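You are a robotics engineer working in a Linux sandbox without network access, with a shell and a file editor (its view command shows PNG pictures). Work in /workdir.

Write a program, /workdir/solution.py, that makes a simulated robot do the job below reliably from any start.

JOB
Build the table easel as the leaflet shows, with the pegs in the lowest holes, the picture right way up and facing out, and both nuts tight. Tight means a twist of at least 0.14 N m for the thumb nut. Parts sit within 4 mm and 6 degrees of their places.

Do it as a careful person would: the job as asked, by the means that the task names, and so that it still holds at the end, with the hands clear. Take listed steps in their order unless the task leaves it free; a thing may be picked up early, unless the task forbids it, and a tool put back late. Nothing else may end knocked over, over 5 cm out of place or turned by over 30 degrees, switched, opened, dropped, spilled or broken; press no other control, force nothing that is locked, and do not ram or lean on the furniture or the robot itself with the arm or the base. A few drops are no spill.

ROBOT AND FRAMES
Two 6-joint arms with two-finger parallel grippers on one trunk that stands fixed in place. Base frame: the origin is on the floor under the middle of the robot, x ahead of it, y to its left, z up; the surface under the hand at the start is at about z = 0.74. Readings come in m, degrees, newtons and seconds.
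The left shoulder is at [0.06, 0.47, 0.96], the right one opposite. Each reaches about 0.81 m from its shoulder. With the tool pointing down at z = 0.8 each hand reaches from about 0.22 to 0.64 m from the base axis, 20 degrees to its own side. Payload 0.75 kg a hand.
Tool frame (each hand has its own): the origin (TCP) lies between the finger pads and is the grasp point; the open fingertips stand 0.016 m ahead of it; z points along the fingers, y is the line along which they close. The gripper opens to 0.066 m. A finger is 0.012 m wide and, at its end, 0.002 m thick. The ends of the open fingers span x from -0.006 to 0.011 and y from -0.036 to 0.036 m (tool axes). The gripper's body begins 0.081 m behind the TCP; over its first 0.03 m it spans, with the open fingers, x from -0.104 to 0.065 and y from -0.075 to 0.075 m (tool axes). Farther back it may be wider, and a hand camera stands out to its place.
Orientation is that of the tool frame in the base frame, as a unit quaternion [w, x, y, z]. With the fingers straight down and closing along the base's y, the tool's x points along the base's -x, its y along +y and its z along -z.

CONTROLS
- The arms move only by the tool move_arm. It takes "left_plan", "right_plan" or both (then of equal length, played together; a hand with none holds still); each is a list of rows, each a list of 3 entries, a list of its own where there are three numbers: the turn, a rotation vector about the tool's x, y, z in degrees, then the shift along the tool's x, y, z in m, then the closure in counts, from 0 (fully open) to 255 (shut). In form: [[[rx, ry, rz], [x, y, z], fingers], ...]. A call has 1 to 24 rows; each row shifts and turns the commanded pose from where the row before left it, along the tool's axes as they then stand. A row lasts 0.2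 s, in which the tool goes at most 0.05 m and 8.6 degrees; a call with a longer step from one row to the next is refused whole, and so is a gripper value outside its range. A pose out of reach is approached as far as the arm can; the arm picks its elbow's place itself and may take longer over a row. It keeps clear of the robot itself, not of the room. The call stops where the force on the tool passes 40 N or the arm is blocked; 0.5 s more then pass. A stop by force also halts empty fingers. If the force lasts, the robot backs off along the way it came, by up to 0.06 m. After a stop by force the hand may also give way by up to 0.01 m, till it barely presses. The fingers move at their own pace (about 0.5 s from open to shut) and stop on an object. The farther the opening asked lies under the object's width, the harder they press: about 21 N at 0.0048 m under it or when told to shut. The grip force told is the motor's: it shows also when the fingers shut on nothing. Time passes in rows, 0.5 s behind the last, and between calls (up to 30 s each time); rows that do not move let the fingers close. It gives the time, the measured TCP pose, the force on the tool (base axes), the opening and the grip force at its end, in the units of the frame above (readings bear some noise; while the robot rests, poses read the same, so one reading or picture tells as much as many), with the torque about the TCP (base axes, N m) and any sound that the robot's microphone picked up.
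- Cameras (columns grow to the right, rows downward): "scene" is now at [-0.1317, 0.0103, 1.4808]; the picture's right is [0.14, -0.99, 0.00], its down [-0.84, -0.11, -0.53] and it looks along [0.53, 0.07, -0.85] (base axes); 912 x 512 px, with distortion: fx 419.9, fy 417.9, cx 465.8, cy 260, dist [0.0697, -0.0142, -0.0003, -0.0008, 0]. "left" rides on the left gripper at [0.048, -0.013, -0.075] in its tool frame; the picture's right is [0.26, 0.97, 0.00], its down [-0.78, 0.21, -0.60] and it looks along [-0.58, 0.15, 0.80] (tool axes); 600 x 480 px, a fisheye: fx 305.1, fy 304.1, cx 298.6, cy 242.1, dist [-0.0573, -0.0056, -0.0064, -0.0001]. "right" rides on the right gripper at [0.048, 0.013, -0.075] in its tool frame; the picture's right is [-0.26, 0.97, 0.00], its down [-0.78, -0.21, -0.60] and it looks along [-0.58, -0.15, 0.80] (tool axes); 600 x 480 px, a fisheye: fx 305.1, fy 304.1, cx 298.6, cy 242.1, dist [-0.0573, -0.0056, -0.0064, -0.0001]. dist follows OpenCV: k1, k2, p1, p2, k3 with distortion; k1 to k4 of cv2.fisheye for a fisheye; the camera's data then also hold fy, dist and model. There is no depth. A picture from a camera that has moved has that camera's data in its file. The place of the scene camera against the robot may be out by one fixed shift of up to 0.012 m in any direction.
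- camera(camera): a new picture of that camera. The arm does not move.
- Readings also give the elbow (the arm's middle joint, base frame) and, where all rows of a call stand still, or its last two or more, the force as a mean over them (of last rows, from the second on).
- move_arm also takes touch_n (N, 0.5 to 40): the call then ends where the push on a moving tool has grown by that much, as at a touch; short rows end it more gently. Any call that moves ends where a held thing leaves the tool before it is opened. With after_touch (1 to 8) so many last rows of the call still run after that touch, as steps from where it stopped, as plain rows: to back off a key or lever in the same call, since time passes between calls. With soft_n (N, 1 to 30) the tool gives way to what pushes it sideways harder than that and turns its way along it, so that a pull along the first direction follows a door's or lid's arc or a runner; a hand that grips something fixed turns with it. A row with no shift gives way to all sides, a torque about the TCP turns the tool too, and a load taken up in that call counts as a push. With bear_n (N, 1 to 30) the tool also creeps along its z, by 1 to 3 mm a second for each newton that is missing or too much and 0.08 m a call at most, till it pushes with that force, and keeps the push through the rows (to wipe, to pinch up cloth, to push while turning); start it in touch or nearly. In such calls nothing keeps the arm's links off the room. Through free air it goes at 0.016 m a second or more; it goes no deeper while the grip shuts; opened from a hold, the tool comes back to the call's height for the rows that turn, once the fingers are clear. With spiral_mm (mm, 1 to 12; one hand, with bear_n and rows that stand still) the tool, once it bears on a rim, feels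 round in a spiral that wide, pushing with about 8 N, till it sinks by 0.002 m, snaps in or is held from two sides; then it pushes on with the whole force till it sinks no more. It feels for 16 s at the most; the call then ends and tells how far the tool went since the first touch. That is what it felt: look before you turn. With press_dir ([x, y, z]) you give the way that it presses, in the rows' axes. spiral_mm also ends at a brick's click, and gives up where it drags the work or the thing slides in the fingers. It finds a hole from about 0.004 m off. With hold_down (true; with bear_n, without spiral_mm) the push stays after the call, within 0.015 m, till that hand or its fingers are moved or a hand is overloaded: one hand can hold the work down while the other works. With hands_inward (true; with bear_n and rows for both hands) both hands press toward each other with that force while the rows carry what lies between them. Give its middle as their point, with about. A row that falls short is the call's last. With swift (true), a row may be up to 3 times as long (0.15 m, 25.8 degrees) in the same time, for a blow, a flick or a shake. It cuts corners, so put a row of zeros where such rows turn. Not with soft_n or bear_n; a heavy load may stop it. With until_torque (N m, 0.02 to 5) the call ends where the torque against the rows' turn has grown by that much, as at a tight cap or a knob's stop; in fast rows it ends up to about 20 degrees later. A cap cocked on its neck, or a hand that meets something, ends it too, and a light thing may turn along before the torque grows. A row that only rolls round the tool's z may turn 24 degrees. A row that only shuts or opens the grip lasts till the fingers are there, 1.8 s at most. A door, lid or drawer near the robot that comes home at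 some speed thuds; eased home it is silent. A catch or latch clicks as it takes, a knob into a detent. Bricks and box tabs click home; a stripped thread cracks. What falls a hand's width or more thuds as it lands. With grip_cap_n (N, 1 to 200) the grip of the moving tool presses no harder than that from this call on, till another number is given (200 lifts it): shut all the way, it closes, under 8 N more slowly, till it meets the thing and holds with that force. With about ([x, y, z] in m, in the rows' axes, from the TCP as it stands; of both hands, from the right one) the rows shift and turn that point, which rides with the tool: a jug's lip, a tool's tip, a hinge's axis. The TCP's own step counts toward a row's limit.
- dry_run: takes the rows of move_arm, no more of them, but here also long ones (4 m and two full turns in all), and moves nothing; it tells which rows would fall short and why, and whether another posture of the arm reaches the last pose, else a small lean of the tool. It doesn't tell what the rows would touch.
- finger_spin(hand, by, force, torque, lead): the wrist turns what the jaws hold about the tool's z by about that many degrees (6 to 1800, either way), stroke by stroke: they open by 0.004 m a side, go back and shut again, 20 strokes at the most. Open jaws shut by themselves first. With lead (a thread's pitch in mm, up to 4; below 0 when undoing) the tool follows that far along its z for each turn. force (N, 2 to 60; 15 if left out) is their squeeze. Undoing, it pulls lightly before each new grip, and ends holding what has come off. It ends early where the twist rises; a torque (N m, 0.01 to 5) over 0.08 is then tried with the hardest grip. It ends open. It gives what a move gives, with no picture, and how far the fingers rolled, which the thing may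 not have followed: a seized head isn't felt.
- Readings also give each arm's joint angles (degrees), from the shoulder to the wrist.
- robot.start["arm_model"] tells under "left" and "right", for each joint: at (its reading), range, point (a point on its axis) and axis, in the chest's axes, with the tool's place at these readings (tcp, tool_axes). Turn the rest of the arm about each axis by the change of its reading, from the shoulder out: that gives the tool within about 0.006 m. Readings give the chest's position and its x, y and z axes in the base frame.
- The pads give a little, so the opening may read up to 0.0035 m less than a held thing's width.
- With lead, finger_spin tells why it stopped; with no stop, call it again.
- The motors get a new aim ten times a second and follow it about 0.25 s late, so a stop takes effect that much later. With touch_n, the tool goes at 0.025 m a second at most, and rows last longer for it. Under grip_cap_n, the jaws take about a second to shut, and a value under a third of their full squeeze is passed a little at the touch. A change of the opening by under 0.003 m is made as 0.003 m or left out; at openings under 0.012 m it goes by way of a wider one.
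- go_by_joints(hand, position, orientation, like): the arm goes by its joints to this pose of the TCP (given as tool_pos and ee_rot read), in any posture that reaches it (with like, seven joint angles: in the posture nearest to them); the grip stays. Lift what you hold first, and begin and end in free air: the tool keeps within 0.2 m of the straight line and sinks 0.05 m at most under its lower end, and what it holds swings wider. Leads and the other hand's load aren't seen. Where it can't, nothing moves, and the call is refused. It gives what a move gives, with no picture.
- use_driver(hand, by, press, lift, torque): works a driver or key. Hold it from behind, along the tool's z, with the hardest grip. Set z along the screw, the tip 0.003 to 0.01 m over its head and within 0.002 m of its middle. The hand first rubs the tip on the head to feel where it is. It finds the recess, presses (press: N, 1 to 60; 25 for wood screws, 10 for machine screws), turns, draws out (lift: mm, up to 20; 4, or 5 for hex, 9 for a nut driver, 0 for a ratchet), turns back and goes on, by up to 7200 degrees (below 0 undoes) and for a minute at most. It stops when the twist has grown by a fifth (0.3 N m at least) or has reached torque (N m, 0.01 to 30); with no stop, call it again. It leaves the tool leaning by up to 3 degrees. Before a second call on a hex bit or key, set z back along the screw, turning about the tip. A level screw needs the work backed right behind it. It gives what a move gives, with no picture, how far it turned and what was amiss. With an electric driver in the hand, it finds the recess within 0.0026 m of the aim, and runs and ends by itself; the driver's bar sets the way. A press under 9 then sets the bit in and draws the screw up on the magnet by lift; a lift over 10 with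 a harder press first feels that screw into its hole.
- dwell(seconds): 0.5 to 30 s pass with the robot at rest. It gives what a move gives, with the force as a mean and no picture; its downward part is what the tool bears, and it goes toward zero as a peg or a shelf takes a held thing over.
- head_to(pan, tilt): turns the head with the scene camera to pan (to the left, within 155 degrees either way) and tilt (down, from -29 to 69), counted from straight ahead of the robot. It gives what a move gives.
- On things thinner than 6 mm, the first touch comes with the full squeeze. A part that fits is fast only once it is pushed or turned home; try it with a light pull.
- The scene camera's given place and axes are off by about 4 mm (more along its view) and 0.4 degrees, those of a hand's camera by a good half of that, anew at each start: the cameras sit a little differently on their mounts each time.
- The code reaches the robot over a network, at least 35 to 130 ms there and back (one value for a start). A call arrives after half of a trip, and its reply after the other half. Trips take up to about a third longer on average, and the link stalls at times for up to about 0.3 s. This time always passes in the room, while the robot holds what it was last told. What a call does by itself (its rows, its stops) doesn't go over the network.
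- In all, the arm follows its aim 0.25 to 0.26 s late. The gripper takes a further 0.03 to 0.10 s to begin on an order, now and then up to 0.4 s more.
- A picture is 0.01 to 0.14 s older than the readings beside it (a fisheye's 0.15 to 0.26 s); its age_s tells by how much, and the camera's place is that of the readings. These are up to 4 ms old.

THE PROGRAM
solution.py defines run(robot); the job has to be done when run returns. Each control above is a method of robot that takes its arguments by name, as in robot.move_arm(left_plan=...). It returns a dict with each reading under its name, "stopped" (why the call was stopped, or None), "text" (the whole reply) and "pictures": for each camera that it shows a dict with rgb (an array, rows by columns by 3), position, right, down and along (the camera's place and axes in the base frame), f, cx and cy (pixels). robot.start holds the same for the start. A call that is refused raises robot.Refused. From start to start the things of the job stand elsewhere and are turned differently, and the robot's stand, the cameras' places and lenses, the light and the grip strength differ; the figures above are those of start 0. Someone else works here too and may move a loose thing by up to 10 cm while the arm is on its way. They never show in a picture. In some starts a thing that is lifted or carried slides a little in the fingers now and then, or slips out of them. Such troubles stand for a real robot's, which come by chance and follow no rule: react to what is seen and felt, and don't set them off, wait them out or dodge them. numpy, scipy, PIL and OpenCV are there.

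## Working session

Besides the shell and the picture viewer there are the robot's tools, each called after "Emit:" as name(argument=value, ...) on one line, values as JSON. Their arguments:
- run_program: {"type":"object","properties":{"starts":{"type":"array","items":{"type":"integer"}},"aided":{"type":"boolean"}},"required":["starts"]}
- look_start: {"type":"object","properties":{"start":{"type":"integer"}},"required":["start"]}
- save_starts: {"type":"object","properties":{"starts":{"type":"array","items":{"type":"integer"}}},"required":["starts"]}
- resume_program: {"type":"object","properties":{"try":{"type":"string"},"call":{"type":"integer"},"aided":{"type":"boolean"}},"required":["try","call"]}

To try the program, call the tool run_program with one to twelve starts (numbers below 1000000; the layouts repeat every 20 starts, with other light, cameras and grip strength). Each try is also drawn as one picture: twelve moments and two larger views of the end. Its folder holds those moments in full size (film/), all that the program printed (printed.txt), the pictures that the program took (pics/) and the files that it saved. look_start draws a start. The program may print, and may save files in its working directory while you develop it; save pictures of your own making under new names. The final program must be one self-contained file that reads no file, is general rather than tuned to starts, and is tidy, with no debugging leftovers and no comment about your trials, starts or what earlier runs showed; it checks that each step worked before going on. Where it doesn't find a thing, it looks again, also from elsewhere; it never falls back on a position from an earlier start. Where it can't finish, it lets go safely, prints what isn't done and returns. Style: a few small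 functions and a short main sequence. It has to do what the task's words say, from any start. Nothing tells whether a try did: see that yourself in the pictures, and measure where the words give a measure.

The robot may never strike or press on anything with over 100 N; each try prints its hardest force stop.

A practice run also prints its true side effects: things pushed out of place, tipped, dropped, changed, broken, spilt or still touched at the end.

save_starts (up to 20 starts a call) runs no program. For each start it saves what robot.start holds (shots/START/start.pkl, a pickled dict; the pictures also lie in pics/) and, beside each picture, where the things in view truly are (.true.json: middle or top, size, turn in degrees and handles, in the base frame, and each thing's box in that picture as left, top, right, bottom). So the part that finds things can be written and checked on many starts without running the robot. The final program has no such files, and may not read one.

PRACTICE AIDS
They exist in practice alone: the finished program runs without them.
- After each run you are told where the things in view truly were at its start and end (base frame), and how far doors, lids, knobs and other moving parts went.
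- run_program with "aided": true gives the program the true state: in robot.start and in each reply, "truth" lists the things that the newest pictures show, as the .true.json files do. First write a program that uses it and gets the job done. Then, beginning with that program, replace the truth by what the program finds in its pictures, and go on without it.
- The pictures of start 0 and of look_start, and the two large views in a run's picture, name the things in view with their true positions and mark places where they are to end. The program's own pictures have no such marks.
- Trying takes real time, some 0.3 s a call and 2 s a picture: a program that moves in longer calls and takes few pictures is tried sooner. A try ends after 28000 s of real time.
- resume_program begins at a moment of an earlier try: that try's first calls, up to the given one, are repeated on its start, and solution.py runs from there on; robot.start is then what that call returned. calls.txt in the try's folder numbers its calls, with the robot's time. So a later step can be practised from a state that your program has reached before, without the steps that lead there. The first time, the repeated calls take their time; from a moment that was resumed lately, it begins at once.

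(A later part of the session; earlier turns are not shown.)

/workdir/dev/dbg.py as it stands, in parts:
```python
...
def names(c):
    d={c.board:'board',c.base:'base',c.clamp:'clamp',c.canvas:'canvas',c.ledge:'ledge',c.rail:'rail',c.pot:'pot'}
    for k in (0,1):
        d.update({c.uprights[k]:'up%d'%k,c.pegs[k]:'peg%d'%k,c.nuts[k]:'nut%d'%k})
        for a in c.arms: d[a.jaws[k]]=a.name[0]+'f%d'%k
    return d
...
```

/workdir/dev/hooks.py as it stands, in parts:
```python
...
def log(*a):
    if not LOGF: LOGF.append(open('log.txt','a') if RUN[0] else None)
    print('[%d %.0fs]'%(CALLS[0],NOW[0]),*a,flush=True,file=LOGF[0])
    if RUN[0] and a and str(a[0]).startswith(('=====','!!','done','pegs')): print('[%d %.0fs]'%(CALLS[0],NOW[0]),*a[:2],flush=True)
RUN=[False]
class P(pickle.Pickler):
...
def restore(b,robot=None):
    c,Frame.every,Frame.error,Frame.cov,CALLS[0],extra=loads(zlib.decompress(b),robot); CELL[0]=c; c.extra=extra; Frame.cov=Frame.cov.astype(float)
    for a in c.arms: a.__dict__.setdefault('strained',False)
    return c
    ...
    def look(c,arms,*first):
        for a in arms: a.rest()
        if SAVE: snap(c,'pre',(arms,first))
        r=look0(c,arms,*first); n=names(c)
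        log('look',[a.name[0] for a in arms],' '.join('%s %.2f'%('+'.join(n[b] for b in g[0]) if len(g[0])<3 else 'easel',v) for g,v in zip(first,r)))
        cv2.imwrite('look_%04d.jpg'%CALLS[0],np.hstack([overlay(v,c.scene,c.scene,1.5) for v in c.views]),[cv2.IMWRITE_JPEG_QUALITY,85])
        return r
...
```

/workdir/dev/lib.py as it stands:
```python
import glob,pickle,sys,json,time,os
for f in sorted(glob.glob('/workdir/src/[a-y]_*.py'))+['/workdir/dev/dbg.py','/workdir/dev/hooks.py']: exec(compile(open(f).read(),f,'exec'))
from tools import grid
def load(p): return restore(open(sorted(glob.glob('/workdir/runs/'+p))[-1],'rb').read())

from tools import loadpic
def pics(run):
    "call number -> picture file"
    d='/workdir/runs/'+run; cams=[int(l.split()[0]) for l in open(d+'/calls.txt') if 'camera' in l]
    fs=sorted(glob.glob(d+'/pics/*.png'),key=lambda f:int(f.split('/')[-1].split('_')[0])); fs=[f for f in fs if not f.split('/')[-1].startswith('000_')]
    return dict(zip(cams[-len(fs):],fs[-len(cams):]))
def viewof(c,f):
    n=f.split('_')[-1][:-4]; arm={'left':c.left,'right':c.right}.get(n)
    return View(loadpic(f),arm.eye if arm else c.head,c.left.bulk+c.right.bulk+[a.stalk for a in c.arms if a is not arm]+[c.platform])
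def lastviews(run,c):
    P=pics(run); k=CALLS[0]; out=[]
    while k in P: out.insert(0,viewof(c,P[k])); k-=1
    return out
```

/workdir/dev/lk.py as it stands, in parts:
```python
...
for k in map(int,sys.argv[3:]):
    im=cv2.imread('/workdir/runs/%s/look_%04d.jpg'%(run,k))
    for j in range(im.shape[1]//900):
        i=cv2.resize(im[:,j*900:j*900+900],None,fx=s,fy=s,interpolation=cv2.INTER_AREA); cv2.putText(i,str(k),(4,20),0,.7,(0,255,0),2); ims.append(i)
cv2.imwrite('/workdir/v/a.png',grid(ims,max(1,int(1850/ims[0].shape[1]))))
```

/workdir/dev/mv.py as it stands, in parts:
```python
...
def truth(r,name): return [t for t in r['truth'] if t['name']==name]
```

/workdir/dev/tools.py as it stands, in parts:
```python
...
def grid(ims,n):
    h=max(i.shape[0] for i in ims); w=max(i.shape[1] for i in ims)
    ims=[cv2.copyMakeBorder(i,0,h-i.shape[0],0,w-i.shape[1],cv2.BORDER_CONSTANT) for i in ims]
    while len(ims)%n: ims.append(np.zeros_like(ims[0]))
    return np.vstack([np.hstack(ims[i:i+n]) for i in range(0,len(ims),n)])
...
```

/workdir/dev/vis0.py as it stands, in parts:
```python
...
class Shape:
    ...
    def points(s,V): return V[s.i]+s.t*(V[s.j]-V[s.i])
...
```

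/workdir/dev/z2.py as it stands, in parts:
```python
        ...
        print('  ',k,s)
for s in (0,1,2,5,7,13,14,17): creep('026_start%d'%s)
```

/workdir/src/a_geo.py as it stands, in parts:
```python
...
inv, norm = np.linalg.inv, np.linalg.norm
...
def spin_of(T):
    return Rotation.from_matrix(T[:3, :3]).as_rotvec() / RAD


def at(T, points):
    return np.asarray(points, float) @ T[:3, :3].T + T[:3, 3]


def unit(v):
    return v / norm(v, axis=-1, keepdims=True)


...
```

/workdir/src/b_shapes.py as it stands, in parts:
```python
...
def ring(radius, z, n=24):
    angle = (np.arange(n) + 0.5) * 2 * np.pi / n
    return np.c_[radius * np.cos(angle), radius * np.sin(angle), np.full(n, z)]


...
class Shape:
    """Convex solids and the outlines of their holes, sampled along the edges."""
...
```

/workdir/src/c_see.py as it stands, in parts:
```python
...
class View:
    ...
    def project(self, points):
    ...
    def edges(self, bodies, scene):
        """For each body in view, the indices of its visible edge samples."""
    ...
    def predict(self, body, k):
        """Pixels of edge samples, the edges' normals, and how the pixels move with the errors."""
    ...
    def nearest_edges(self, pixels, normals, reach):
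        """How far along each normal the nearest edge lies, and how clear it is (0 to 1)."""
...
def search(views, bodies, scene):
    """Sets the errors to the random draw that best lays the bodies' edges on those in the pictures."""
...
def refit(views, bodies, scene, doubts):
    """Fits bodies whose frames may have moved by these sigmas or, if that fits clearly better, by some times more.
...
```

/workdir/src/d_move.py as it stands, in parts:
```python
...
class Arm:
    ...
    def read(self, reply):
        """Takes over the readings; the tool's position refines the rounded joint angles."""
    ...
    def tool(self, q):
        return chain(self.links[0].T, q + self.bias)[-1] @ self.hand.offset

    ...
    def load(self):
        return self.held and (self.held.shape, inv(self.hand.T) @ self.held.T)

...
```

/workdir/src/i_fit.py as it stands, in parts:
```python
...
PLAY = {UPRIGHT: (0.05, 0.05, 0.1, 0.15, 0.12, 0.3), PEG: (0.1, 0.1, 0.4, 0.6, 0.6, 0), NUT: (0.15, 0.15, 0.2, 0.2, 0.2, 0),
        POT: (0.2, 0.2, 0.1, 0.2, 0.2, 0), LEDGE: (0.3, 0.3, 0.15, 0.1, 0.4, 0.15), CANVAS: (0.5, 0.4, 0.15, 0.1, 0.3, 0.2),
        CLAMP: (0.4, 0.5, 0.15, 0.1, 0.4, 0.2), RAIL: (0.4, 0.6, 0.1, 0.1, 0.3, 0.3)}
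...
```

```bash
cd /workdir/dev; cat > z3.py <<'EOF'
import pickle,sys,numpy as np,re
run=sys.argv[1]
T=pickle.load(open('/workdir/runs/%s/truth.pkl'%run,'rb'))
L=[l for l in open('/workdir/runs/%s/log.txt'%run) if re.search('stroke|swing',l)]
def nuts(call,after):
    for c,t,cam,tr in (T if after else T[::-1]):
        if (c>call if after else c<call):
            n=sorted([x for x in tr if x['name']=='thumb nut' and x['centre'][2]>1],key=lambda x:x['centre'][1])
            if n: return n
for i,l in enumerate(L):
    if 'swing' in l: side=0 if 'right' in l else -1; print(l.strip()[:60]); continue
    h=float(re.search(r' h (\S+)',l)[1]); call=int(l[1:].split()[0])
    if h<0.9 or ' 200 ' in l:
        a,b=nuts(call,0),nuts(call,1)
        print('  ',re.sub(r'err \[.*?\]','',l.strip())[:130],'| turn',b and round((a[side]['yaw']-b[side]['yaw']+90)%360-90),b and b[side]['centre'][2])
if len(sys.argv)>2: print(nuts(99999,0))
EOF
python z3.py 026_start0 1; for s in 1 7 13; do python z3.py 026_start$s; done
```

```text
[756 1289s] swing right 25 [np.float64(0.15309882110825435)]
   [1003 1715s] stroke 8 w 25.8  [ 0.2   0.03 -4.53] twist 0.22 7.8 h 0.53 base [29.77 -0.09 -0.21] | turn 105 1.029
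   [1017 1739s] stroke 8 w 26.1  [ 0.67 -0.06 -4.41] twist 0.16 7.2 h 0.35 base [29.83 -0.14 -0.18] | turn 48 1.029
   [1030 1761s] stroke 8 w 26.1  [ 0.62 -0.39 -4.31] twist 0.27 7.7 h 0.25 base [29.82 -0.1  -0.22] | turn 33 1.029
   [1044 1777s] stroke 200 w 26.1  [ 1.01 -0.21 -2.04] twist 0.47 20.6 h 0.16 base [29.07 -0.08  0.1 ] | turn 1 1.03
[1110 1891s] swing left 25 [np.float64(0.08068883589060735)]
   [1399 2383s] stroke 200 w 25.5  [ 0.6  -0.83 -2.12] twist 0.26 20.7 h 0.71 base [30.65 -0.64 -0.1 ] | turn 0 1.029
   [1407 2392s] stroke 200 w 25.5  [ 0.56  0.04 -1.18] twist 0.20 21.1 h 0.64 base [30.71 -0.41 -0.14] | turn 0 1.029
[1450 2480s] swing left 25 [np.float64(0.07026200295354486)]
   [1463 2503s] stroke 8 w 25.5  [-2.26 -4.48 -1.89] twist 0.14 7.9 h 0.56 base [35.58  9.09  4.14] | turn 0 1.029
   [1472 2514s] stroke 200 w 26.7  [ 0.57 -0.75 -2.05] twist 0.14 21.4 h 0.52 base [34.96 10.55  4.03] | turn 2 1.029
   [1483 2527s] stroke 200 w 27.0  [ 0.36 -1.91 -2.09] twist 0.16 20.8 h 0.53 base [35.04 10.71  4.03] | turn 2 1.029
   [1499 2551s] stroke 8 w 10.1  [-2.77 -3.72 -2.94] twist 0.03 3.5 h 0.53 base [35.68  9.38  4.19] | turn -4 1.029
[1533 2621s] swing left 25 [np.float64(0.08847693961072031)]
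   [1542 2640s] stroke 8 w 26.1  [-1.9  -3.81 -3.05] twist 0.13 5.6 h 0.32 base [41.01 19.94  8.66] | turn 0 1.029
   [1557 2665s] stroke 8 w 18.3  [-2.82 -4.87 -2.89] twist 0.15 7.8 h 0.44 base [40.84 19.95  8.64] | turn -1 1.029
   [1571 2681s] stroke 200 w 26.7  [ 0.45 -1.05 -1.97] twist 0.38 20.7 h 0.38 base [43.83 28.59 11.26] | turn 15 1.029
[{'name': 'thumb nut', 'centre': [0.446, 0.03, 1.029], 'size': [0.028, 0.028, 0.015], 'yaw': -6.0, 'tilt': 9, 'foot_top_z': [1.019, 1.039]}, {'name': 'thumb nut', 'centre': [0.423, 0.147, 1.029], 'size': [0.028, 0.028, 0.015], 'yaw': -42.0, 'tilt': 9, 'foot_top_z': [1.019, 1.04]}]
[943 1520s] swing right 25 [np.float64(0.15055421360031507)]
   [1177 1886s] stroke 200 w 25.1  [ 1.07  0.1  -1.07] twist 0.16 33.1 h 1.03 base [88.76  6.75  3.  ] | turn 30 1.03
   [1186 1896s] stroke 200 w 26.9  [ 1.25  0.09 -0.34] twist 0.18 32.7 h 0.86 base [88.86  6.86  3.06] | turn 30 1.03
   [1197 1916s] stroke 8 w 25.8  [ 1.31 -0.22 -3.76] twist 0.21 10.4 h 0.58 base [88.56  7.29  2.73] | turn 108 1.03
   [1210 1938s] stroke 8 w 27.2  [ 1.02 -0.25 -0.45] twist 0.17 9.4 h 0.27 base [88.45  6.82  2.73] | turn 120 1.029
   [1227 1962s] stroke 8 w 26.2  [ 0.19 -1.46 -4.3 ] twist 0.29 6.2 h 0.01 base [88.52  6.39  2.71] | turn 97 1.029
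   [1237 1974s] stroke 200 w 25.3  [ 1.85 -1.66 -0.77] twist 0.47 27.3 h -0.10 base [88.8   5.96  2.93] | turn 1 1.03
[1325 2102s] swing left 20 [np.float64(0.16597155519924375)]
   [1606 2555s] stroke 200 w 26.7  [ 0.16  0.5  -1.59] twist 0.24 33.1 h 0.59 base [90.61  6.85  2.78] | turn 29 1.029
   [1615 2566s] stroke 200 w 26.6  [ 0.77 -0.54 -0.17] twist 0.24 32.9 h 0.63 base [90.97  7.62  2.67] | turn 29 1.029
   [1629 2587s] stroke 8 w 25.8  [-1.48 -3.84 -8.14] twist 0.30 6.5 h 0.53 base [91.45  7.51  2.45] | turn 45 1.029
   [1640 2599s] stroke 200 w 25.8  [ 1.84  0.5  -1.74] twist 0.66 33.1 h 0.31 base [91.02  7.26  2.61] | turn 27 1.029
[855 1282s] swing right 23 [np.float64(0.12153546765016579)]
   [1117 1692s] stroke 8 w 25.8  [-1.03  2.87 -4.44] twist 0.20 8.4 h 0.55 base [36.72 -3.28 -0.2 ] | turn 90 1.03
   [1133 1715s] stroke 8 w 25.5  [ 2.62 -1.66 -2.98] twist 0.20 9.1 h 0.35 base [37.14 -3.07 -0.15] | turn 90 1.029
   [1148 1737s] stroke 8 w 25.5  [ 1.76 -2.81 -4.26] twist 0.23 6.3 h -0.07 base [37.16 -3.88 -0.  ] | turn 30 1.029
   [1158 1748s] stroke 200 w 25.1  [-0.51  1.54 -0.52] twist 0.54 33.1 h -0.01 base [37.16 -4.25  0.15] | turn 13 1.029
[1233 1871s] swing left 16 [np.float64(0.14512981040273112)]
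   [1561 2342s] stroke 8 w 25.5  [ 1.34 -0.96 -0.28] twist 0.18 7.7 h 0.78 base [38.44 -1.98  0.  ] | turn 61 1.03
   [1573 2359s] stroke 8 w 27.4  [ 1.1  -0.41 -3.44] twist 0.27 8.6 h 0.67 base [38.42 -1.9   0.1 ] | turn 74 1.03
   [1584 2371s] stroke 200 w 26.6  [ 1.37  0.42 -1.11] twist 0.19 32.9 h 0.63 base [37.69 -1.85  0.46] | turn 30 1.03
   [1596 2382s] stroke 200 w 25.1  [ 0.59 -0.91 -0.37] twist 0.15 33.4 h 0.52 base [37.34 -2.18  0.29] | turn 29 1.03
   [1605 2397s] stroke 8 w 27.4  [1.28 0.43 0.25] twist 0.18 8.9 h 0.34 base [37.58 -2.3   0.51] | turn 75 1.03
   [1615 2413s] stroke 8 w 25.8  [ 0.65  0.49 -1.94] twist 0.22 6.5 h 0.22 base [37.88 -2.2   0.3 ] | turn 61 1.029
   [1628 2431s] stroke 8 w 27.0  [ 0.41  0.58 -2.82] twist -0.05 6.6 h -0.01 base [37.77 -2.19  0.17] | turn 56 1.029
   [1638 2447s] stroke 8 w 25.8  [-1.8  -3.86 -5.06] twist 0.07 6.2 h -0.21 base [37.77 -1.99  0.24] | turn 4 1.029
   [1652 2466s] stroke 8 w 25.5  [-2.09 -4.12 -4.83] twist 0.24 5.7 h -0.28 base [37.64 -1.84  0.16] | turn 2 1.03
   [1661 2482s] stroke 8 w 27.4  [ 1.7  -0.56 -3.45] twist 0.25 5.9 h -0.27 base [37.18 -0.62  0.42] | turn 0 1.029
   [1671 2491s] stroke 200 w 25.8  [ 1.5  -0.05 -0.13] twist 0.67 33.1 h -0.20 base [37.03 -1.24  0.46] | turn 22 1.029
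[866 1402s] swing right 23 [np.float64(0.1604833235955309)]
   [1100 1804s] stroke 8 w 27.5  [-0.24  0.45 -1.5 ] twist 0.22 7.5 h 0.64 base [32.53 -0.78  0.25] | turn 107 1.03
   [1112 1824s] stroke 8 w 27.5  [  1.98  -0.13 -14.63] twist 0.25 8.2 h 0.30 base [32.99 -1.36  0.25] | turn 109 1.029
[1147 1893s] swing right 23 [np.float64(0.13359470029614712)
   [1160 1914s] stroke 8 w 26.2  [ 1.52 -2.32 -2.14] twist 0.21 6.1 h 0.04 base [31.82 -1.37  0.02] | turn 26 1.029
   [1170 1925s] stroke 200 w 25.4  [-0.37  0.05 -1.83] twist 0.61 27.5 h -0.08 base [32.12 -1.41  0.29] | turn 18 1.029
[1273 2062s] swing left 15 [np.float64(0.14292340195337921)]
   [1617 2563s] stroke 8 w 27.5  [ 1.05 -0.07 -1.28] twist 0.16 8.4 h 0.79 base [33.67 -0.81 -0.45] | turn 69 1.03
   [1630 2581s] stroke 8 w 25.7  [ 1.71 -0.22 -5.26] twist 0.11 6.1 h 0.50 base [33.7  -1.01 -0.29] | turn 65 1.03
   [1640 2597s] stroke 8 w 27.5  [ 1.5  -0.31 -1.86] twist 0.16 7.6 h 0.29 base [33.84 -2.24 -0.5 ] | turn 68 1.03
   [1654 2616s] stroke 8 w 25.7  [ 0.92 -0.08 -1.93] twist 0.15 5.8 h 0.17 base [33.75 -2.1  -0.45] | turn 67 1.03
   [1666 2634s] stroke 8 w 27.5  [ 1.2   0.23 -0.94] twist 0.24 8.3 h 0.03 base [33.6  -0.82 -0.43] | turn 69 1.029
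   [1676 2644s] stroke 200 w 25.1  [ 0.67 -1.03 -0.41] twist 0.28 28.3 h -0.04 base [33.74 -1.21 -0.2 ] | turn 22 1.029
   [1683 2653s] stroke 200 w 25.7  [ 0.22 -1.84 -0.79] twist -0.00 28.2 h -0.09 base [33.48 -1.26 -0.11] | turn 5 1.029
   [1693 2669s] stroke 8 w 25.1  [-2.58 -5.34 -1.68] twist 0.19 6.0 h -0.10 base [33.75 -1.11 -0.31] | turn 1 1.029
   [1707 2688s] stroke 8 w 26.7  [ 1.32 -2.35 -5.26] twist 0.27 9.1 h -0.13 base [34.5  -1.49 -0.35] | turn 29 1.029
   [1721 2702s] stroke 200 w 25.9  [ 0.47 -3.26 -1.02] twist 0.53 27.9 h -0.21 base [34.04 -1.08 -0.1 ] | turn 0 1.029
```

```bash
cd /workdir/dev; head -c 600 ../runs/026_start0/calls.txt; cat > z4.py <<'EOF'
from lib import *
import re
for run in sys.argv[1:]:
    M=pickle.load(open('/workdir/runs/%s/moves.pkl'%run,'rb'))
    L=[l for l in open('/workdir/runs/%s/log.txt'%run) if re.search('stroke',l)]
    c=load(run+'/snap_*_seated.pkl')
    # sweeps: drives at nut height, moving clockwise about z by >20 deg, not held
    S=[]
    for name,q0,path,aim,q,learn,held in M:
        a=c.left if name=='left' else c.right
        T0,T1=a.tool(q0),a.tool(q)
        if learn or held or len(path)<3 or abs(T1[2,3]-1035)>20 or norm(T0[:3,3]-T1[:3,3])>25: continue
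        w=(T0[:3,:3]@spin_of(inv(T0)@a.tool(path[-1])))
        if w[2]<-20: S.append((name,w[2],aim-q,T1[2,2],np.sign(path[-1]-path[-3])))
    print(run,len(S),len(L))
    for k,(n,w,lag,cz,sg) in enumerate(S):
        nxt=S[k+1:k+4]
        if k%8==0 or any(x[1]>-36 for x in [S[k]]+nxt): print('  ',k,n[0],'%4.0f'%w,lag,'cos %.2f'%cz)
EOF
export OMP_NUM_THREADS=1; python z4.py 026_start0 026_start7 026_start13
```

```text
1 0.1 s camera
2 1.6 s go_by_joints
3 5.7 s move_arm
4 6.6 s move_arm
5 7.5 s go_by_joints
6 13.1 s move_arm
7 16.4 s move_arm
8 17.3 s move_arm
9 22.2 s move_arm
10 23.1 s move_arm
11 23.9 s move_arm
12 24.1 s camera
13 31.1 s move_arm
14 33.6 s move_arm
15 34.5 s move_arm
16 35.3 s move_arm
17 35.5 s camera
18 42.5 s move_arm
19 47.9 s move_arm
20 50.2 s move_arm
21 51.0 s move_arm
22 51.9 s move_arm
23 52.0 s camera
24 59.0 s move_arm
25 64.4 s move_arm
26 66.0 s move_arm
27 66.9 s move_arm
28 67.8 s move_arm
29 67.9 s camera
30 74.5 s move_arm
31 77.5 s move_arm
32 78.3 s move_arm
33 79.2 026_start0 56 52
   0 r -119 [ 0.11 -0.13 -1.2  -0.47  0.48 -0.03] cos -0.77
   8 r -119 [ 0.2   0.36 -0.93 -0.2   0.54  0.24] cos -0.78
   16 r -119 [ 0.22  0.35 -1.14 -0.33  0.67  0.24] cos -0.78
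   19 r -119 [ 0.2   0.34 -0.85 -0.17  0.49  0.18] cos -0.78
   20 r -119 [ 0.21  0.16 -0.64 -0.09  0.35  0.01] cos -0.77
   21 r -119 [ 0.31  0.43 -1.08 -0.34  0.59  0.54] cos -0.78
   22 r  -29 [ 0.19  0.46 -1.14 -0.04  0.61  1.19] cos -0.76
   24 l -119 [ 0.04  0.15 -0.94 -0.06  0.3   0.06] cos -0.89
   32 l -119 [ 0.01  0.07 -0.89 -0.01  0.29  0.14] cos -0.90
   40 l -118 [-0.    0.52 -0.71 -0.05  0.41  0.6 ] cos -0.90
   42 l -119 [ 0.17  0.15 -0.65 -0.19  0.42  0.3 ] cos -0.90
   43 l -119 [ 0.75 -0.32 -0.2   0.4   0.08  0.2 ] cos -0.89
   44 l -119 [ 0.74  0.14 -1.1   0.25  0.8   0.34] cos -0.89
   45 l  -29 [ 0.15  0.21 -1.24  0.02  0.71  0.52] cos -0.89
   46 l  -30 [ 0.19  0.09 -0.78 -0.28  0.21  0.8 ] cos -0.89
   47 l -119 [ 0.21 -0.27 -0.66 -0.36  0.23  0.2 ] cos -0.91
   48 l -119 [ 0.54 -0.13 -0.26  0.26  0.18  0.25] cos -0.90
   49 l  -29 [ 0.13  0.06 -0.56 -0.04  0.31  0.28] cos -0.90
   50 l  -29 [ 0.32 -0.02 -0.38 -0.24  0.14  0.85] cos -0.90
   52 l -119 [ 0.22 -0.24 -0.76 -0.26  0.27  0.32] cos -0.91
   53 l -119 [ 0.67  0.03 -0.67  0.09  0.51  0.56] cos -0.90
   54 l -119 [ 0.58  0.06 -0.59  0.52  0.43  0.5 ] cos -0.90
   55 l  -30 [ 0.08  0.16 -0.74 -0.13  0.45  1.11] cos -0.90
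026_start7 63 61
   0 r -109 [ 0.21 -0.4  -0.7  -0.77  0.23  0.29] cos -0.54
   8 r -109 [ 0.18  0.75 -1.69  0.05  0.76 -0.65] cos -0.53
   16 r -109 [ 0.21  0.39 -1.14 -0.09  0.77 -0.2 ] cos -0.54
   20 r -109 [ 0.    0.09 -0.96 -0.11  0.43 -0.18] cos -0.54
   21 r -109 [ 0.49  0.01 -0.7  -0.05  0.4   0.01] cos -0.53
   22 r -109 [ 0.42 -0.01 -0.87  0.25 -0.04 -0.13] cos -0.53
   23 r  -29 [-0.03  0.53 -1.43  0.18  0.73  0.19] cos -0.52
   24 l  -75 [ 0.22 -0.42 -0.67 -0.79  0.41  0.36] cos -0.34
   32 l  -75 [ 0.49  0.13 -2.27 -0.42  0.67 -0.86] cos -0.34
   40 l  -75 [ 0.25  0.07 -0.79  0.09  0.39 -0.31] cos -0.33
   48 l  -74 [ 0.43  0.49 -1.29 -0.2   0.74 -0.15] cos -0.34
   51 l  -74 [ 0.23  0.15 -0.45  0.06  0.37  0.14] cos -0.33
   52 l  -74 [ 0.35  0.18 -0.69 -0.26  0.57  0.04] cos -0.33
   53 l  -74 [ 0.28  0.13 -0.63 -0.26  0.4   0.24] cos -0.33
   54 l  -30 [ 0.21  0.44 -0.75 -0.31  0.56 -0.4 ] cos -0.33
   55 l  -29 [ 0.31  0.33 -1.   -0.09  0.8  -0.11] cos -0.33
   56 l  -75 [ 0.13  0.13 -0.5  -0.22  0.3  -0.05] cos -0.33
   59 l  -75 [ 0.56 -0.36 -0.3  -0.19  0.16  0.15] cos -0.33
   60 l  -74 [ 0.56 -0.29 -0.73 -0.11  0.16  0.05] cos -0.33
   61 l  -75 [ 0.21 -0.34 -0.38 -0.53  0.2   0.28] cos -0.33
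   62 l  -29 [ 0.17  0.44 -1.38  0.12  1.02  0.32] cos -0.33
026_start13 64 61
   0 r -109 [ 0.14 -0.2  -1.07 -0.46  0.35 -0.2 ] cos -0.53
   8 r -109 [ 0.19  0.2  -1.23 -0.19  0.63 -0.3 ] cos -0.53
   16 r -109 [ 0.19 -0.24 -0.36 -0.17  0.18  0.22] cos -0.53
   21 r -109 [ 0.36 -0.96 -0.91 -0.7   0.08  0.9 ] cos -0.54
   22 r -109 [ 0.31 -0.16 -0.77 -0.51  0.59  0.19] cos -0.54
   23 r -109 [ 0.47  0.47 -1.56 -0.03  0.74 -0.22] cos -0.53
   24 r  -30 [ 0.19  0.25 -1.08 -0.1   0.55  1.08] cos -0.53
   32 l  -70 [ 0.16  0.33 -1.07  0.14  0.76  0.05] cos -0.42
   40 l  -70 [ 0.2   0.54 -1.16 -0.03  0.61  0.24] cos -0.42
   48 l  -70 [ 0.15  0.41 -1.26  0.    0.49  0.15] cos -0.42
   56 l  -69 [ 0.21  0.17 -0.85  0.13  0.38 -0.01] cos -0.42
   57 l  -69 [ 0.24  0.6  -1.65  0.11  0.76 -0.22] cos -0.42
   58 l  -70 [ 0.18  0.39 -1.35  0.06  0.64  0.03] cos -0.43
   59 l  -30 [ 0.22 -0.09 -0.32 -0.14  0.12  0.37] cos -0.43
   60 l  -29 [ 0.32  0.01 -0.62 -0.03  0.41  0.15] cos -0.43
   61 l  -70 [ 0.67 -0.32 -0.02  0.09 -0.05  0.39] cos -0.42
   62 l  -70 [ 0.43 -0.21 -0.53 -0.39  0.37  0.55] cos -0.43
   63 l  -30 [ 0.38 -0.06 -0.34 -0.07  0.51  1.18] cos -0.42
```

```bash
cd /workdir/runs; sed -n '/===== peg1/,$p' 026_start3/log.txt | head -22 | cut -c1-200; echo; sed -n '/===== peg0/,$p' 026_start15/log.txt | head -50 | cut -c1-200
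```

```text
[395 626s] ===== peg1 Mon Dec 28 09:10:26 2026 cpu 154 rss 284
[395 626s] plan peg1 11.819999651069203 [('left', array([-4.,  1., 10.]), array([-0.9,  0.2, -0.3]))]
[403 646s] look ['l'] peg1 0.55
[407 650s] look ['l'] peg1 0.49
[413 657s] look ['l'] peg1 0.48
[426 688s] look ['l', 'r'] base 0.81 peg0+pot 0.76 up0 0.91 up1 0.84 peg1 0.55
[426 688s]    seen 41.4 [-0.51  2.46] [ 0.31 -0.6   0.38] base [33.41 -1.94  1.08]
[431 692s] look ['l', 'r'] base 0.84 peg0+pot 0.80 up0 0.82 up1 0.79 peg1 0.55
[431 692s]    seen 28.3 [ 0.31 -0.  ] [-0.09 -0.51  0.4 ] base [33.28 -2.02  1.07]
[433 697s]    at 27.6 [0.28 0.44]
[434 697s]    fk 23.1 [-1.7 -1.6]
[437 698s] look ['l', 'r'] base 0.80 peg0+pot 0.73 up0 0.70 up1 0.82 peg1 0.48
[437 698s]    seen 21.2 [-1.52 -0.26] [ 0.4   0.36 -0.45] base [33.23 -1.98  0.98]
[438 702s]    fk 15.6 [-0.67  0.02]
[441 703s] look ['l', 'r'] base 0.80 peg0+pot 0.80 up0 0.82 up1 0.79 peg1 0.45
[441 703s]    seen 16.0 [0.07 0.15] [ 1.11 -1.34 -1.77] base [33.28 -1.9   1.  ]
[442 707s]    fk 4.7 [-0.57  0.42]
[445 708s] look ['l', 'r'] base 0.79 peg0+pot 0.80 up0 0.85 up1 0.78 peg1 0.36
[446 712s] TROUBLE it is not where it was
[461 741s] look ['l', 'r'] peg1 0.58
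[464 751s] plan peg1 5.659366271991342 [('left', array([-2., -7., 11.]), array([-0.3, -0.9, -0.3]))]
[475 771s] look ['l', 'r'] base 0.85 peg0+pot 0.76 up0 0.92 up1 0.93 peg1 0.54

[314 530s] ===== peg0 Mon Dec 28 09:06:59 2026 cpu 118 rss 316
[314 530s] plan peg0 19.5683743569391 [('left', array([-3.,  0.,  8.]), array([-0.7,  0. , -0.7]))]
[323 555s] look ['l'] peg0 0.76
[326 558s] look ['l'] peg0 0.79
[334 566s] look ['l'] peg0 0.64
[344 588s] look ['l', 'r'] base 0.90 pot 0.85 up0 0.92 up1 0.84 peg0 0.39
[344 588s] TROUBLE it is not where it was
[355 607s] look ['l', 'r'] peg0 0.67
[357 614s] plan peg0 9.841432783425887 [('left', array([-2., -2.,  8.]), array([-0.5, -0.5, -0.7]))]
[367 631s] look ['l', 'r'] base 0.87 pot 0.79 up0 0.94 up1 0.92 peg0 0.67
[367 631s]    seen 41.9 [ 1.64 -0.39] [-0.03  0.28  0.46] base [30.38 -0.06  0.07]
[373 636s] look ['l', 'r'] base 0.85 pot 0.82 up0 0.91 up1 0.90 peg0 0.64
[373 636s]    seen 30.3 [0.86 0.15] [ 0.22 -0.08 -0.46] base [30.36 -0.04  0.05]
[380 644s]    at 27.5 [-0.99  0.91]
[381 646s]    fk 23.5 [-5.17 -1.64]
[384 647s] look ['l', 'r'] base 0.87 pot 0.87 up0 0.89 up1 0.88 peg0 0.48
[384 647s]    seen 23.4 [-4.09 -1.26] [ 0.8  -1.73  0.09] base [30.3   0.13  0.09]
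[387 651s]    at 27.4 [ 0.26 -0.05]
[388 652s]    fk 23.9 [-0.79 -1.57]
[391 653s] look ['l', 'r'] base 0.88 pot 0.86 up0 0.91 up1 0.88 peg0 0.47
[391 653s]    seen 24.5 [-0.23 -1.05] [ 0.56 -1.07  0.54] base [30.91  0.04  0.2 ]
[391 653s]    at 24.5 [-0.23 -1.05]
[392 655s]    fk 24.0 [-0.14 -1.25]
[395 656s] look ['l', 'r'] base 0.87 pot 0.87 up0 0.91 up1 0.88 peg0 0.53
[395 656s]    seen 24.6 [ 1.67 -0.32] [ 1.69 -4.46  0.87] base [30.97  0.1   0.18]
[395 656s]    at 24.6 [ 1.67 -0.32]
[396 659s]    fk 22.0 [-5.13  0.17]
[399 660s] look ['l', 'r'] base 0.84 pot 0.86 up0 0.88 up1 0.90 peg0 0.33
[400 663s] TROUBLE it is not where it was
[415 690s] look ['l', 'r'] peg0 0.66
[424 717s] look ['l'] peg0 0.69
[441 752s] look ['l', 'r'] peg0 0.34
[449 769s] look ['l'] 
[455 785s] look ['l'] 
[455 785s] locate peg0 0.66 [  29.43  303.45   11.16  108.85   10.35 -124.05]
[459 795s] look ['l'] 
[459 795s] locate peg0 0.66 [167.74 178.27  -3.45 -94.6   44.71 110.84]
[464 808s] look ['l'] 
[464 808s] locate peg0 0.66 [ 60.57 228.87   3.05  81.21  49.44 -90.45]
[468 816s] look ['l'] 
[468 816s] locate peg0 0.66 [-74.79 238.28   5.76 122.36  26.53 -90.78]
[475 839s] look ['l'] 
[475 839s] locate peg0 0.66 [-72.98 162.02  11.69 118.75  66.83 -69.06]
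[475 839s] TROUBLE it is not to be found
[486 861s] look ['l'] 
[491 872s] look ['l'] 
[491 872s] locate peg0 0.66 [-57.18 471.08  -1.8  -77.78  69.79  72.24]
[495 882s] look ['l'] 
[495 882s] locate peg0 0.66 [-78.66 217.86   8.18 -71.62  81.38  81.18]
[499 890s] look ['l'] 
```

```bash
cd /workdir/dev; cat > lz.py <<'EOF'
"lz.py RUN part half calls... : raw and overlay crops round a part at the looks ending at these calls"
from lib import *
run,nm,half=sys.argv[1],sys.argv[2],int(sys.argv[3]); P_=pics(run); out=[]
pres=sorted(int(f[-8:-4]) for f in glob.glob('/workdir/runs/%s/pre_*.pkl'%run))
for call in map(int,sys.argv[4:]):
    k0=max(p for p in pres if p<call); c=restore(open('/workdir/runs/%s/pre_%04d.pkl'%(run,k0),'rb').read()); arms,groups=c.extra
    part={v:k for k,v in names(c).items()}[nm]; ov=cv2.imread('/workdir/runs/%s/look_%04d.jpg'%(run,call))
    for j,a in enumerate(arms):
        v=viewof(c,P_[k0+1+j]); u=v.project(at(part.T,part.shape.middle)[None])[0]; u=np.clip(u,half,v.size-half).astype(int)
        raw=v.picture['rgb'][u[1]-half:u[1]+half,u[0]-half:u[0]+half,::-1][::-1,::-1]
        raw=(255*(raw/255.)**0.6).astype(np.uint8)
        o=ov[:,j*900:j*900+900][::-1,::-1]; o=o[int((u[1]-half)*1.5):int((u[1]+half)*1.5),int((u[0]-half)*1.5):int((u[0]+half)*1.5)][::-1,::-1]
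        for im in (raw,o):
            im=cv2.resize(np.ascontiguousarray(im),(300,300),interpolation=cv2.INTER_CUBIC); cv2.putText(im,'%d %s'%(call,a.name[0]),(4,16),0,.5,(0,255,0),1); out.append(im)
cv2.imwrite('/workdir/v/a.png',grid(out,6))
EOF
export OMP_NUM_THREADS=1; python lz.py 026_start15 peg0 60 334 344 373 384 399; cp ../v/a.png ../v/b.png; python lz.py 026_start3 peg1 60 403 413 431 441 445
```

```text
(no output)
```

View /workdir/v/b.png

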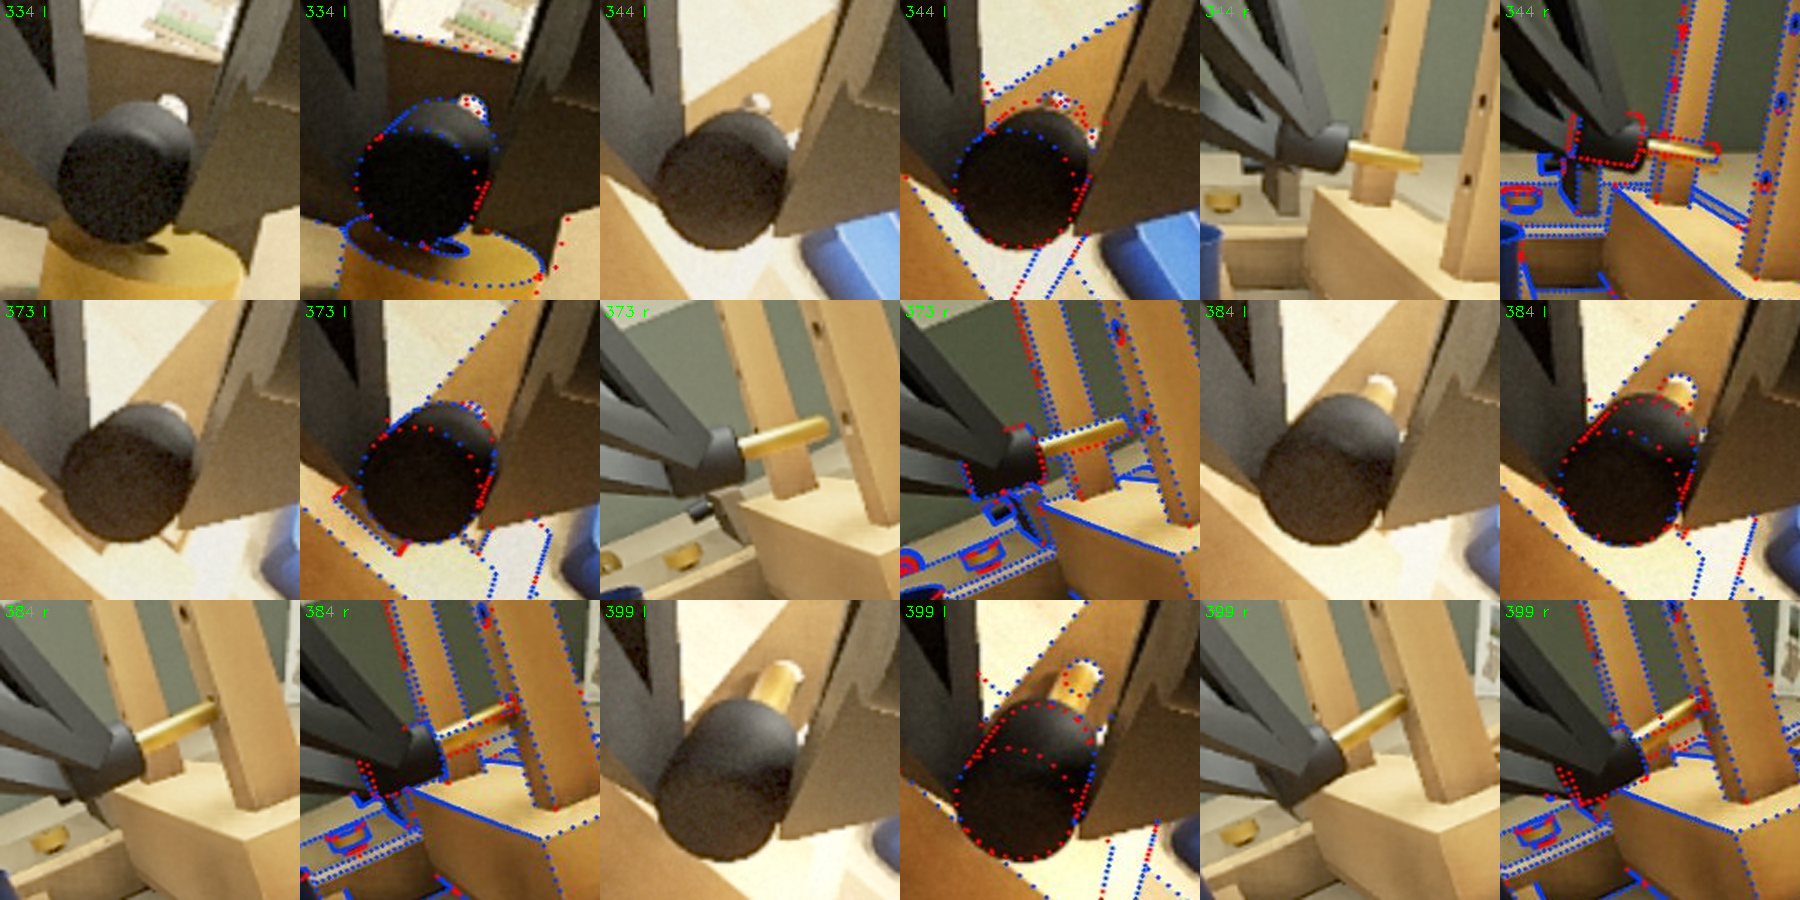

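View /workdir/v/a.png

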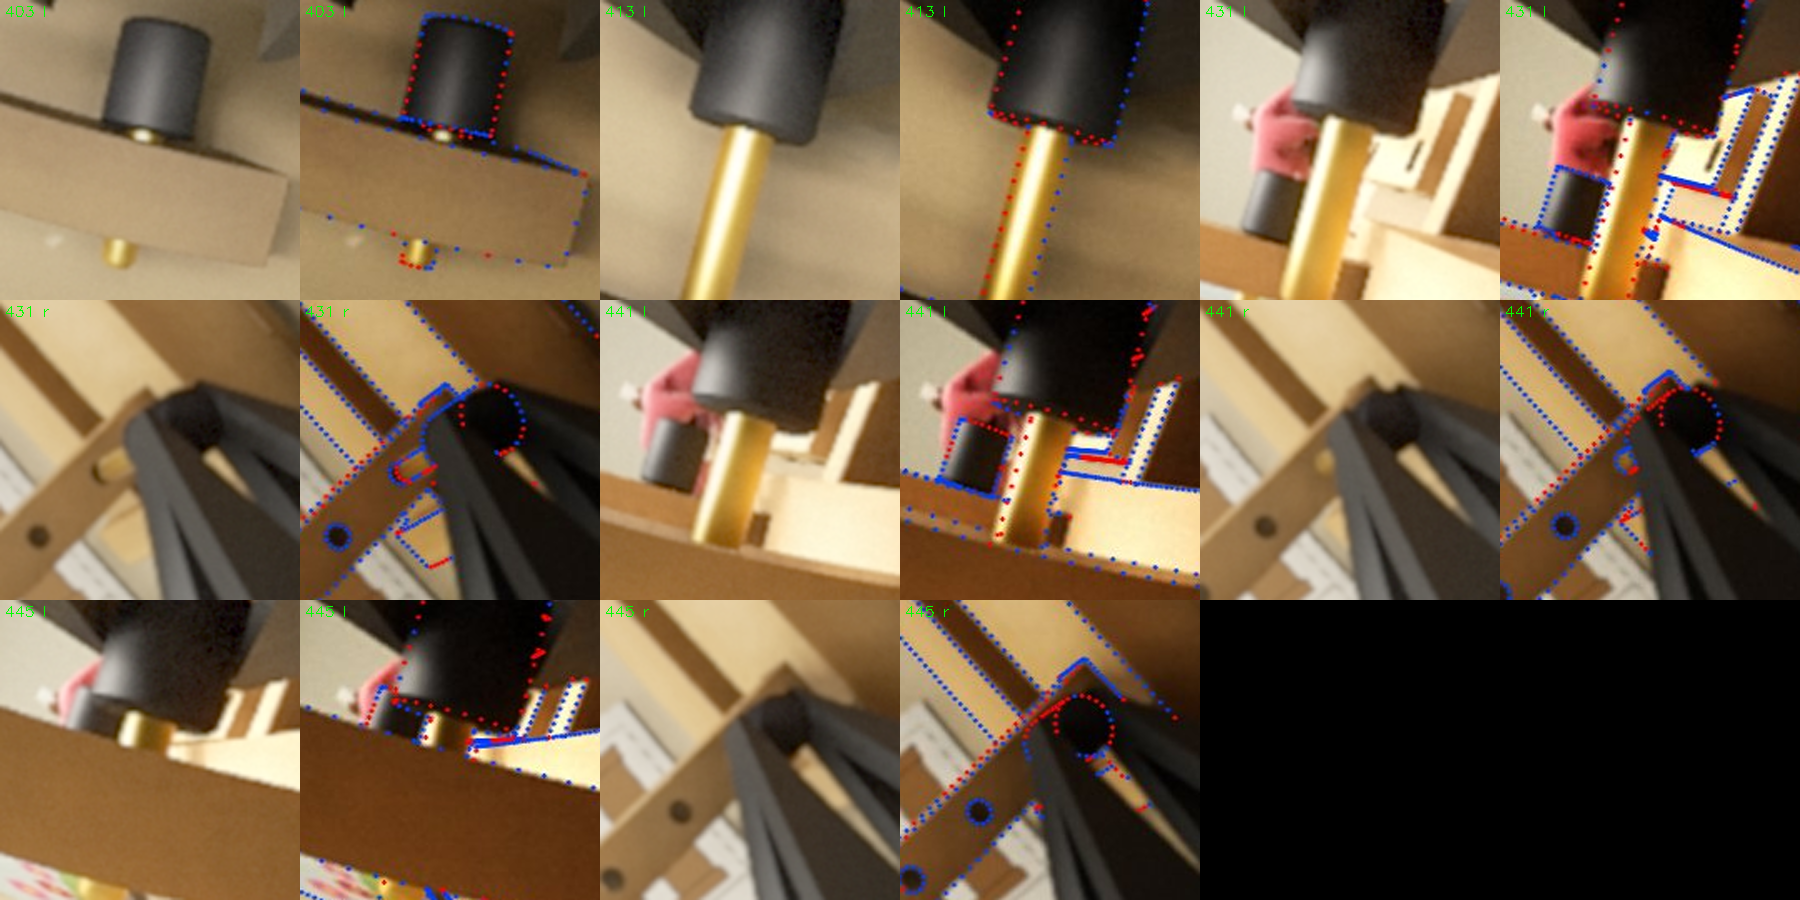

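```bash
cd /workdir/dev; cat > pegset.py <<'EOF'
from lib import *
import re
def looks(run,a,b,pat=None):
    "looks between two marks of the log: (end call, pre call, line)"
    txt=open('/workdir/runs/%s/log.txt'%run).read(); i=txt.find('===== '+a); j=txt.find('===== '+b) if b else -1
    if i<0: return []
    pres=sorted(int(f[-8:-4]) for f in glob.glob('/workdir/runs/%s/pre_*.pkl'%run))
    return [(int(m[1]),max(p for p in pres if p<int(m[1])),m[0]) for m in re.finditer(r'\[(\d+) \d+s\] look.*',txt[i:j if j>0 else None]) if not pat or re.search(pat,m[0])]
PIC={}
def pre(run,k0):
    c=restore(open('/workdir/runs/%s/pre_%04d.pkl'%(run,k0),'rb').read()); arms,groups=c.extra
    P_=PIC.get(run) or PIC.setdefault(run,pics(run))
    return c,[viewof(c,P_[k0+1+j]) for j in range(len(arms))],groups
EOF
cat > z5.py <<'EOF'
from pegset import *
def mk(R,ch,L,r,tc,S):
    s=Shape([np.vstack([ring(R-ch,0),ring(R,ch),ring(R,L-ch),ring(R-ch,L)]),np.vstack([ring(r,0,12),ring(r,tc-S,12),ring(r-tc,-S,12)])],spacing=2); s.rounded[:]=True; return s
PEG=mk(*eval(sys.argv[1])); PLAY[PEG]=[v for k,v in PLAY.items() if len(k.solids)==2 and abs(k.corners[:,2].min()+25)<.1][0]
res={}; shares=[]
for s in (0,1,2,5,7,13,14,17,3,15):
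    run='026_start%d'%s
    for call,k0,line in (looks(run,'peg0','peg1')[:4]+looks(run,'peg1','ledge')[:4]):
        c,views,groups=pre(run,k0)
        if not groups or groups[-1][0][0] not in c.pegs: continue
        for b,d in groups[:1]*(len(groups)>1): refit(views,b,c.scene,d)
        b,d=groups[-1]; sh=refit(views,b,c.scene,d); shares.append(sh); p=b[0]
        for v in views:
            k=v.edges(b,c.scene).get(p)
            if k is None: continue
            px,n,sl,_=v.predict(p,k); m,cl=v.nearest_edges(px,n,4); P3=PEG.points[k]
            out=unit(PEG.left[k]+PEG.right[k])@p.T[:3,:3].T; g=np.einsum('ni,nij,nj->n',n,sl[...,:3],out)
            for z,mm,cc,gg,al in zip(P3[:,2],m,cl,g,PEG.along[k]):
                if cc>.4 and abs(gg)>1.8:
                    key=('head' if z>-.01 else 'shaft')+(' side' if abs(al[2])>.9 else ' z%.1f'%z if abs(al[2])<.1 else ' ch')
                    res.setdefault(key,[]).append(mm/gg)
for k,v in sorted(res.items()): print(k,len(v),np.percentile(v,[25,50,75]))
print(np.percentile(shares,[0,10,25,50,75]))
EOF
export OMP_NUM_THREADS=1; python z5.py "(7.9,0.7,18,2.8,0.6,25)" & python z5.py "(7.6,0.05,18,2.7,0.05,25)" > /tmp/o2; wait; cat /tmp/o2
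```

```text
head ch 136 [-0.22  0.02  0.38]
head side 917 [-0.1   0.14  0.42]
head z0.0 127 [-0.24 -0.04  0.13]
head z0.7 135 [-0.25  0.07  0.47]
head z17.3 73 [-0.18 -0.03  0.13]
shaft ch 3 [-0.23 -0.14  0.  ]
shaft side 243 [-0.26 -0.04  0.22]
shaft z-24.4 5 [-0.16 -0.13  0.24]
[0.39 0.52 0.57 0.61 0.7 ]
head ch 143 [-0.41 -0.03  0.36]
head side 972 [-0.38 -0.1   0.14]
head z0.0 28 [-0.26 -0.06  0.05]
head z0.1 30 [-0.08  0.36  0.56]
head z17.9 96 [-0.22  0.01  0.32]
head z18.0 95 [-0.42 -0.09  0.06]
shaft side 103 [-0.18  0.07  0.28]
[0.39 0.52 0.57 0.61 0.7 ]
```

```bash
cd /workdir/dev; sed -i 's/^res={}; shares=\[\]/import lib; lib.PEG=PEG; res={}; shares=[]/' z5.py; export OMP_NUM_THREADS=1; python z5.py "(7.9,0.7,18,2.8,0.6,25)" & python z5.py "(7.6,0.05,18,2.7,0.05,25)" > /tmp/o2; wait; cat /tmp/o2
```

```text
head ch 186 [-0.15 -0.01  0.13]
head side 883 [0.01 0.09 0.19]
head z0.0 463 [-0.08  0.06  0.31]
head z0.7 347 [-0.05  0.01  0.08]
head z17.3 301 [-0.1  -0.    0.11]
head z18.0 517 [-0.03  0.03  0.08]
shaft ch 88 [-0.37 -0.06  0.05]
shaft side 765 [-0.01  0.12  0.23]
shaft z-24.4 136 [-0.3  -0.03  0.1 ]
shaft z-25.0 205 [-0.6  -0.13  0.03]
[0.59 0.69 0.74 0.77 0.81]
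head ch 190 [-0.34 -0.11  0.  ]
head side 1052 [0.13 0.31 0.54]
head z0.0 430 [-0.1   0.01  0.21]
head z0.1 354 [-0.07 -0.01  0.1 ]
head z17.9 313 [-0.08  0.01  0.19]
head z18.0 513 [-0.08  0.    0.07]
shaft ch 89 [-0.5  -0.14  0.1 ]
shaft side 763 [-0.03  0.17  0.33]
shaft z-24.9 141 [-0.29 -0.04  0.13]
shaft z-25.0 200 [-0.53 -0.14  0.06]
[0.41 0.56 0.62 0.66 0.73]
```

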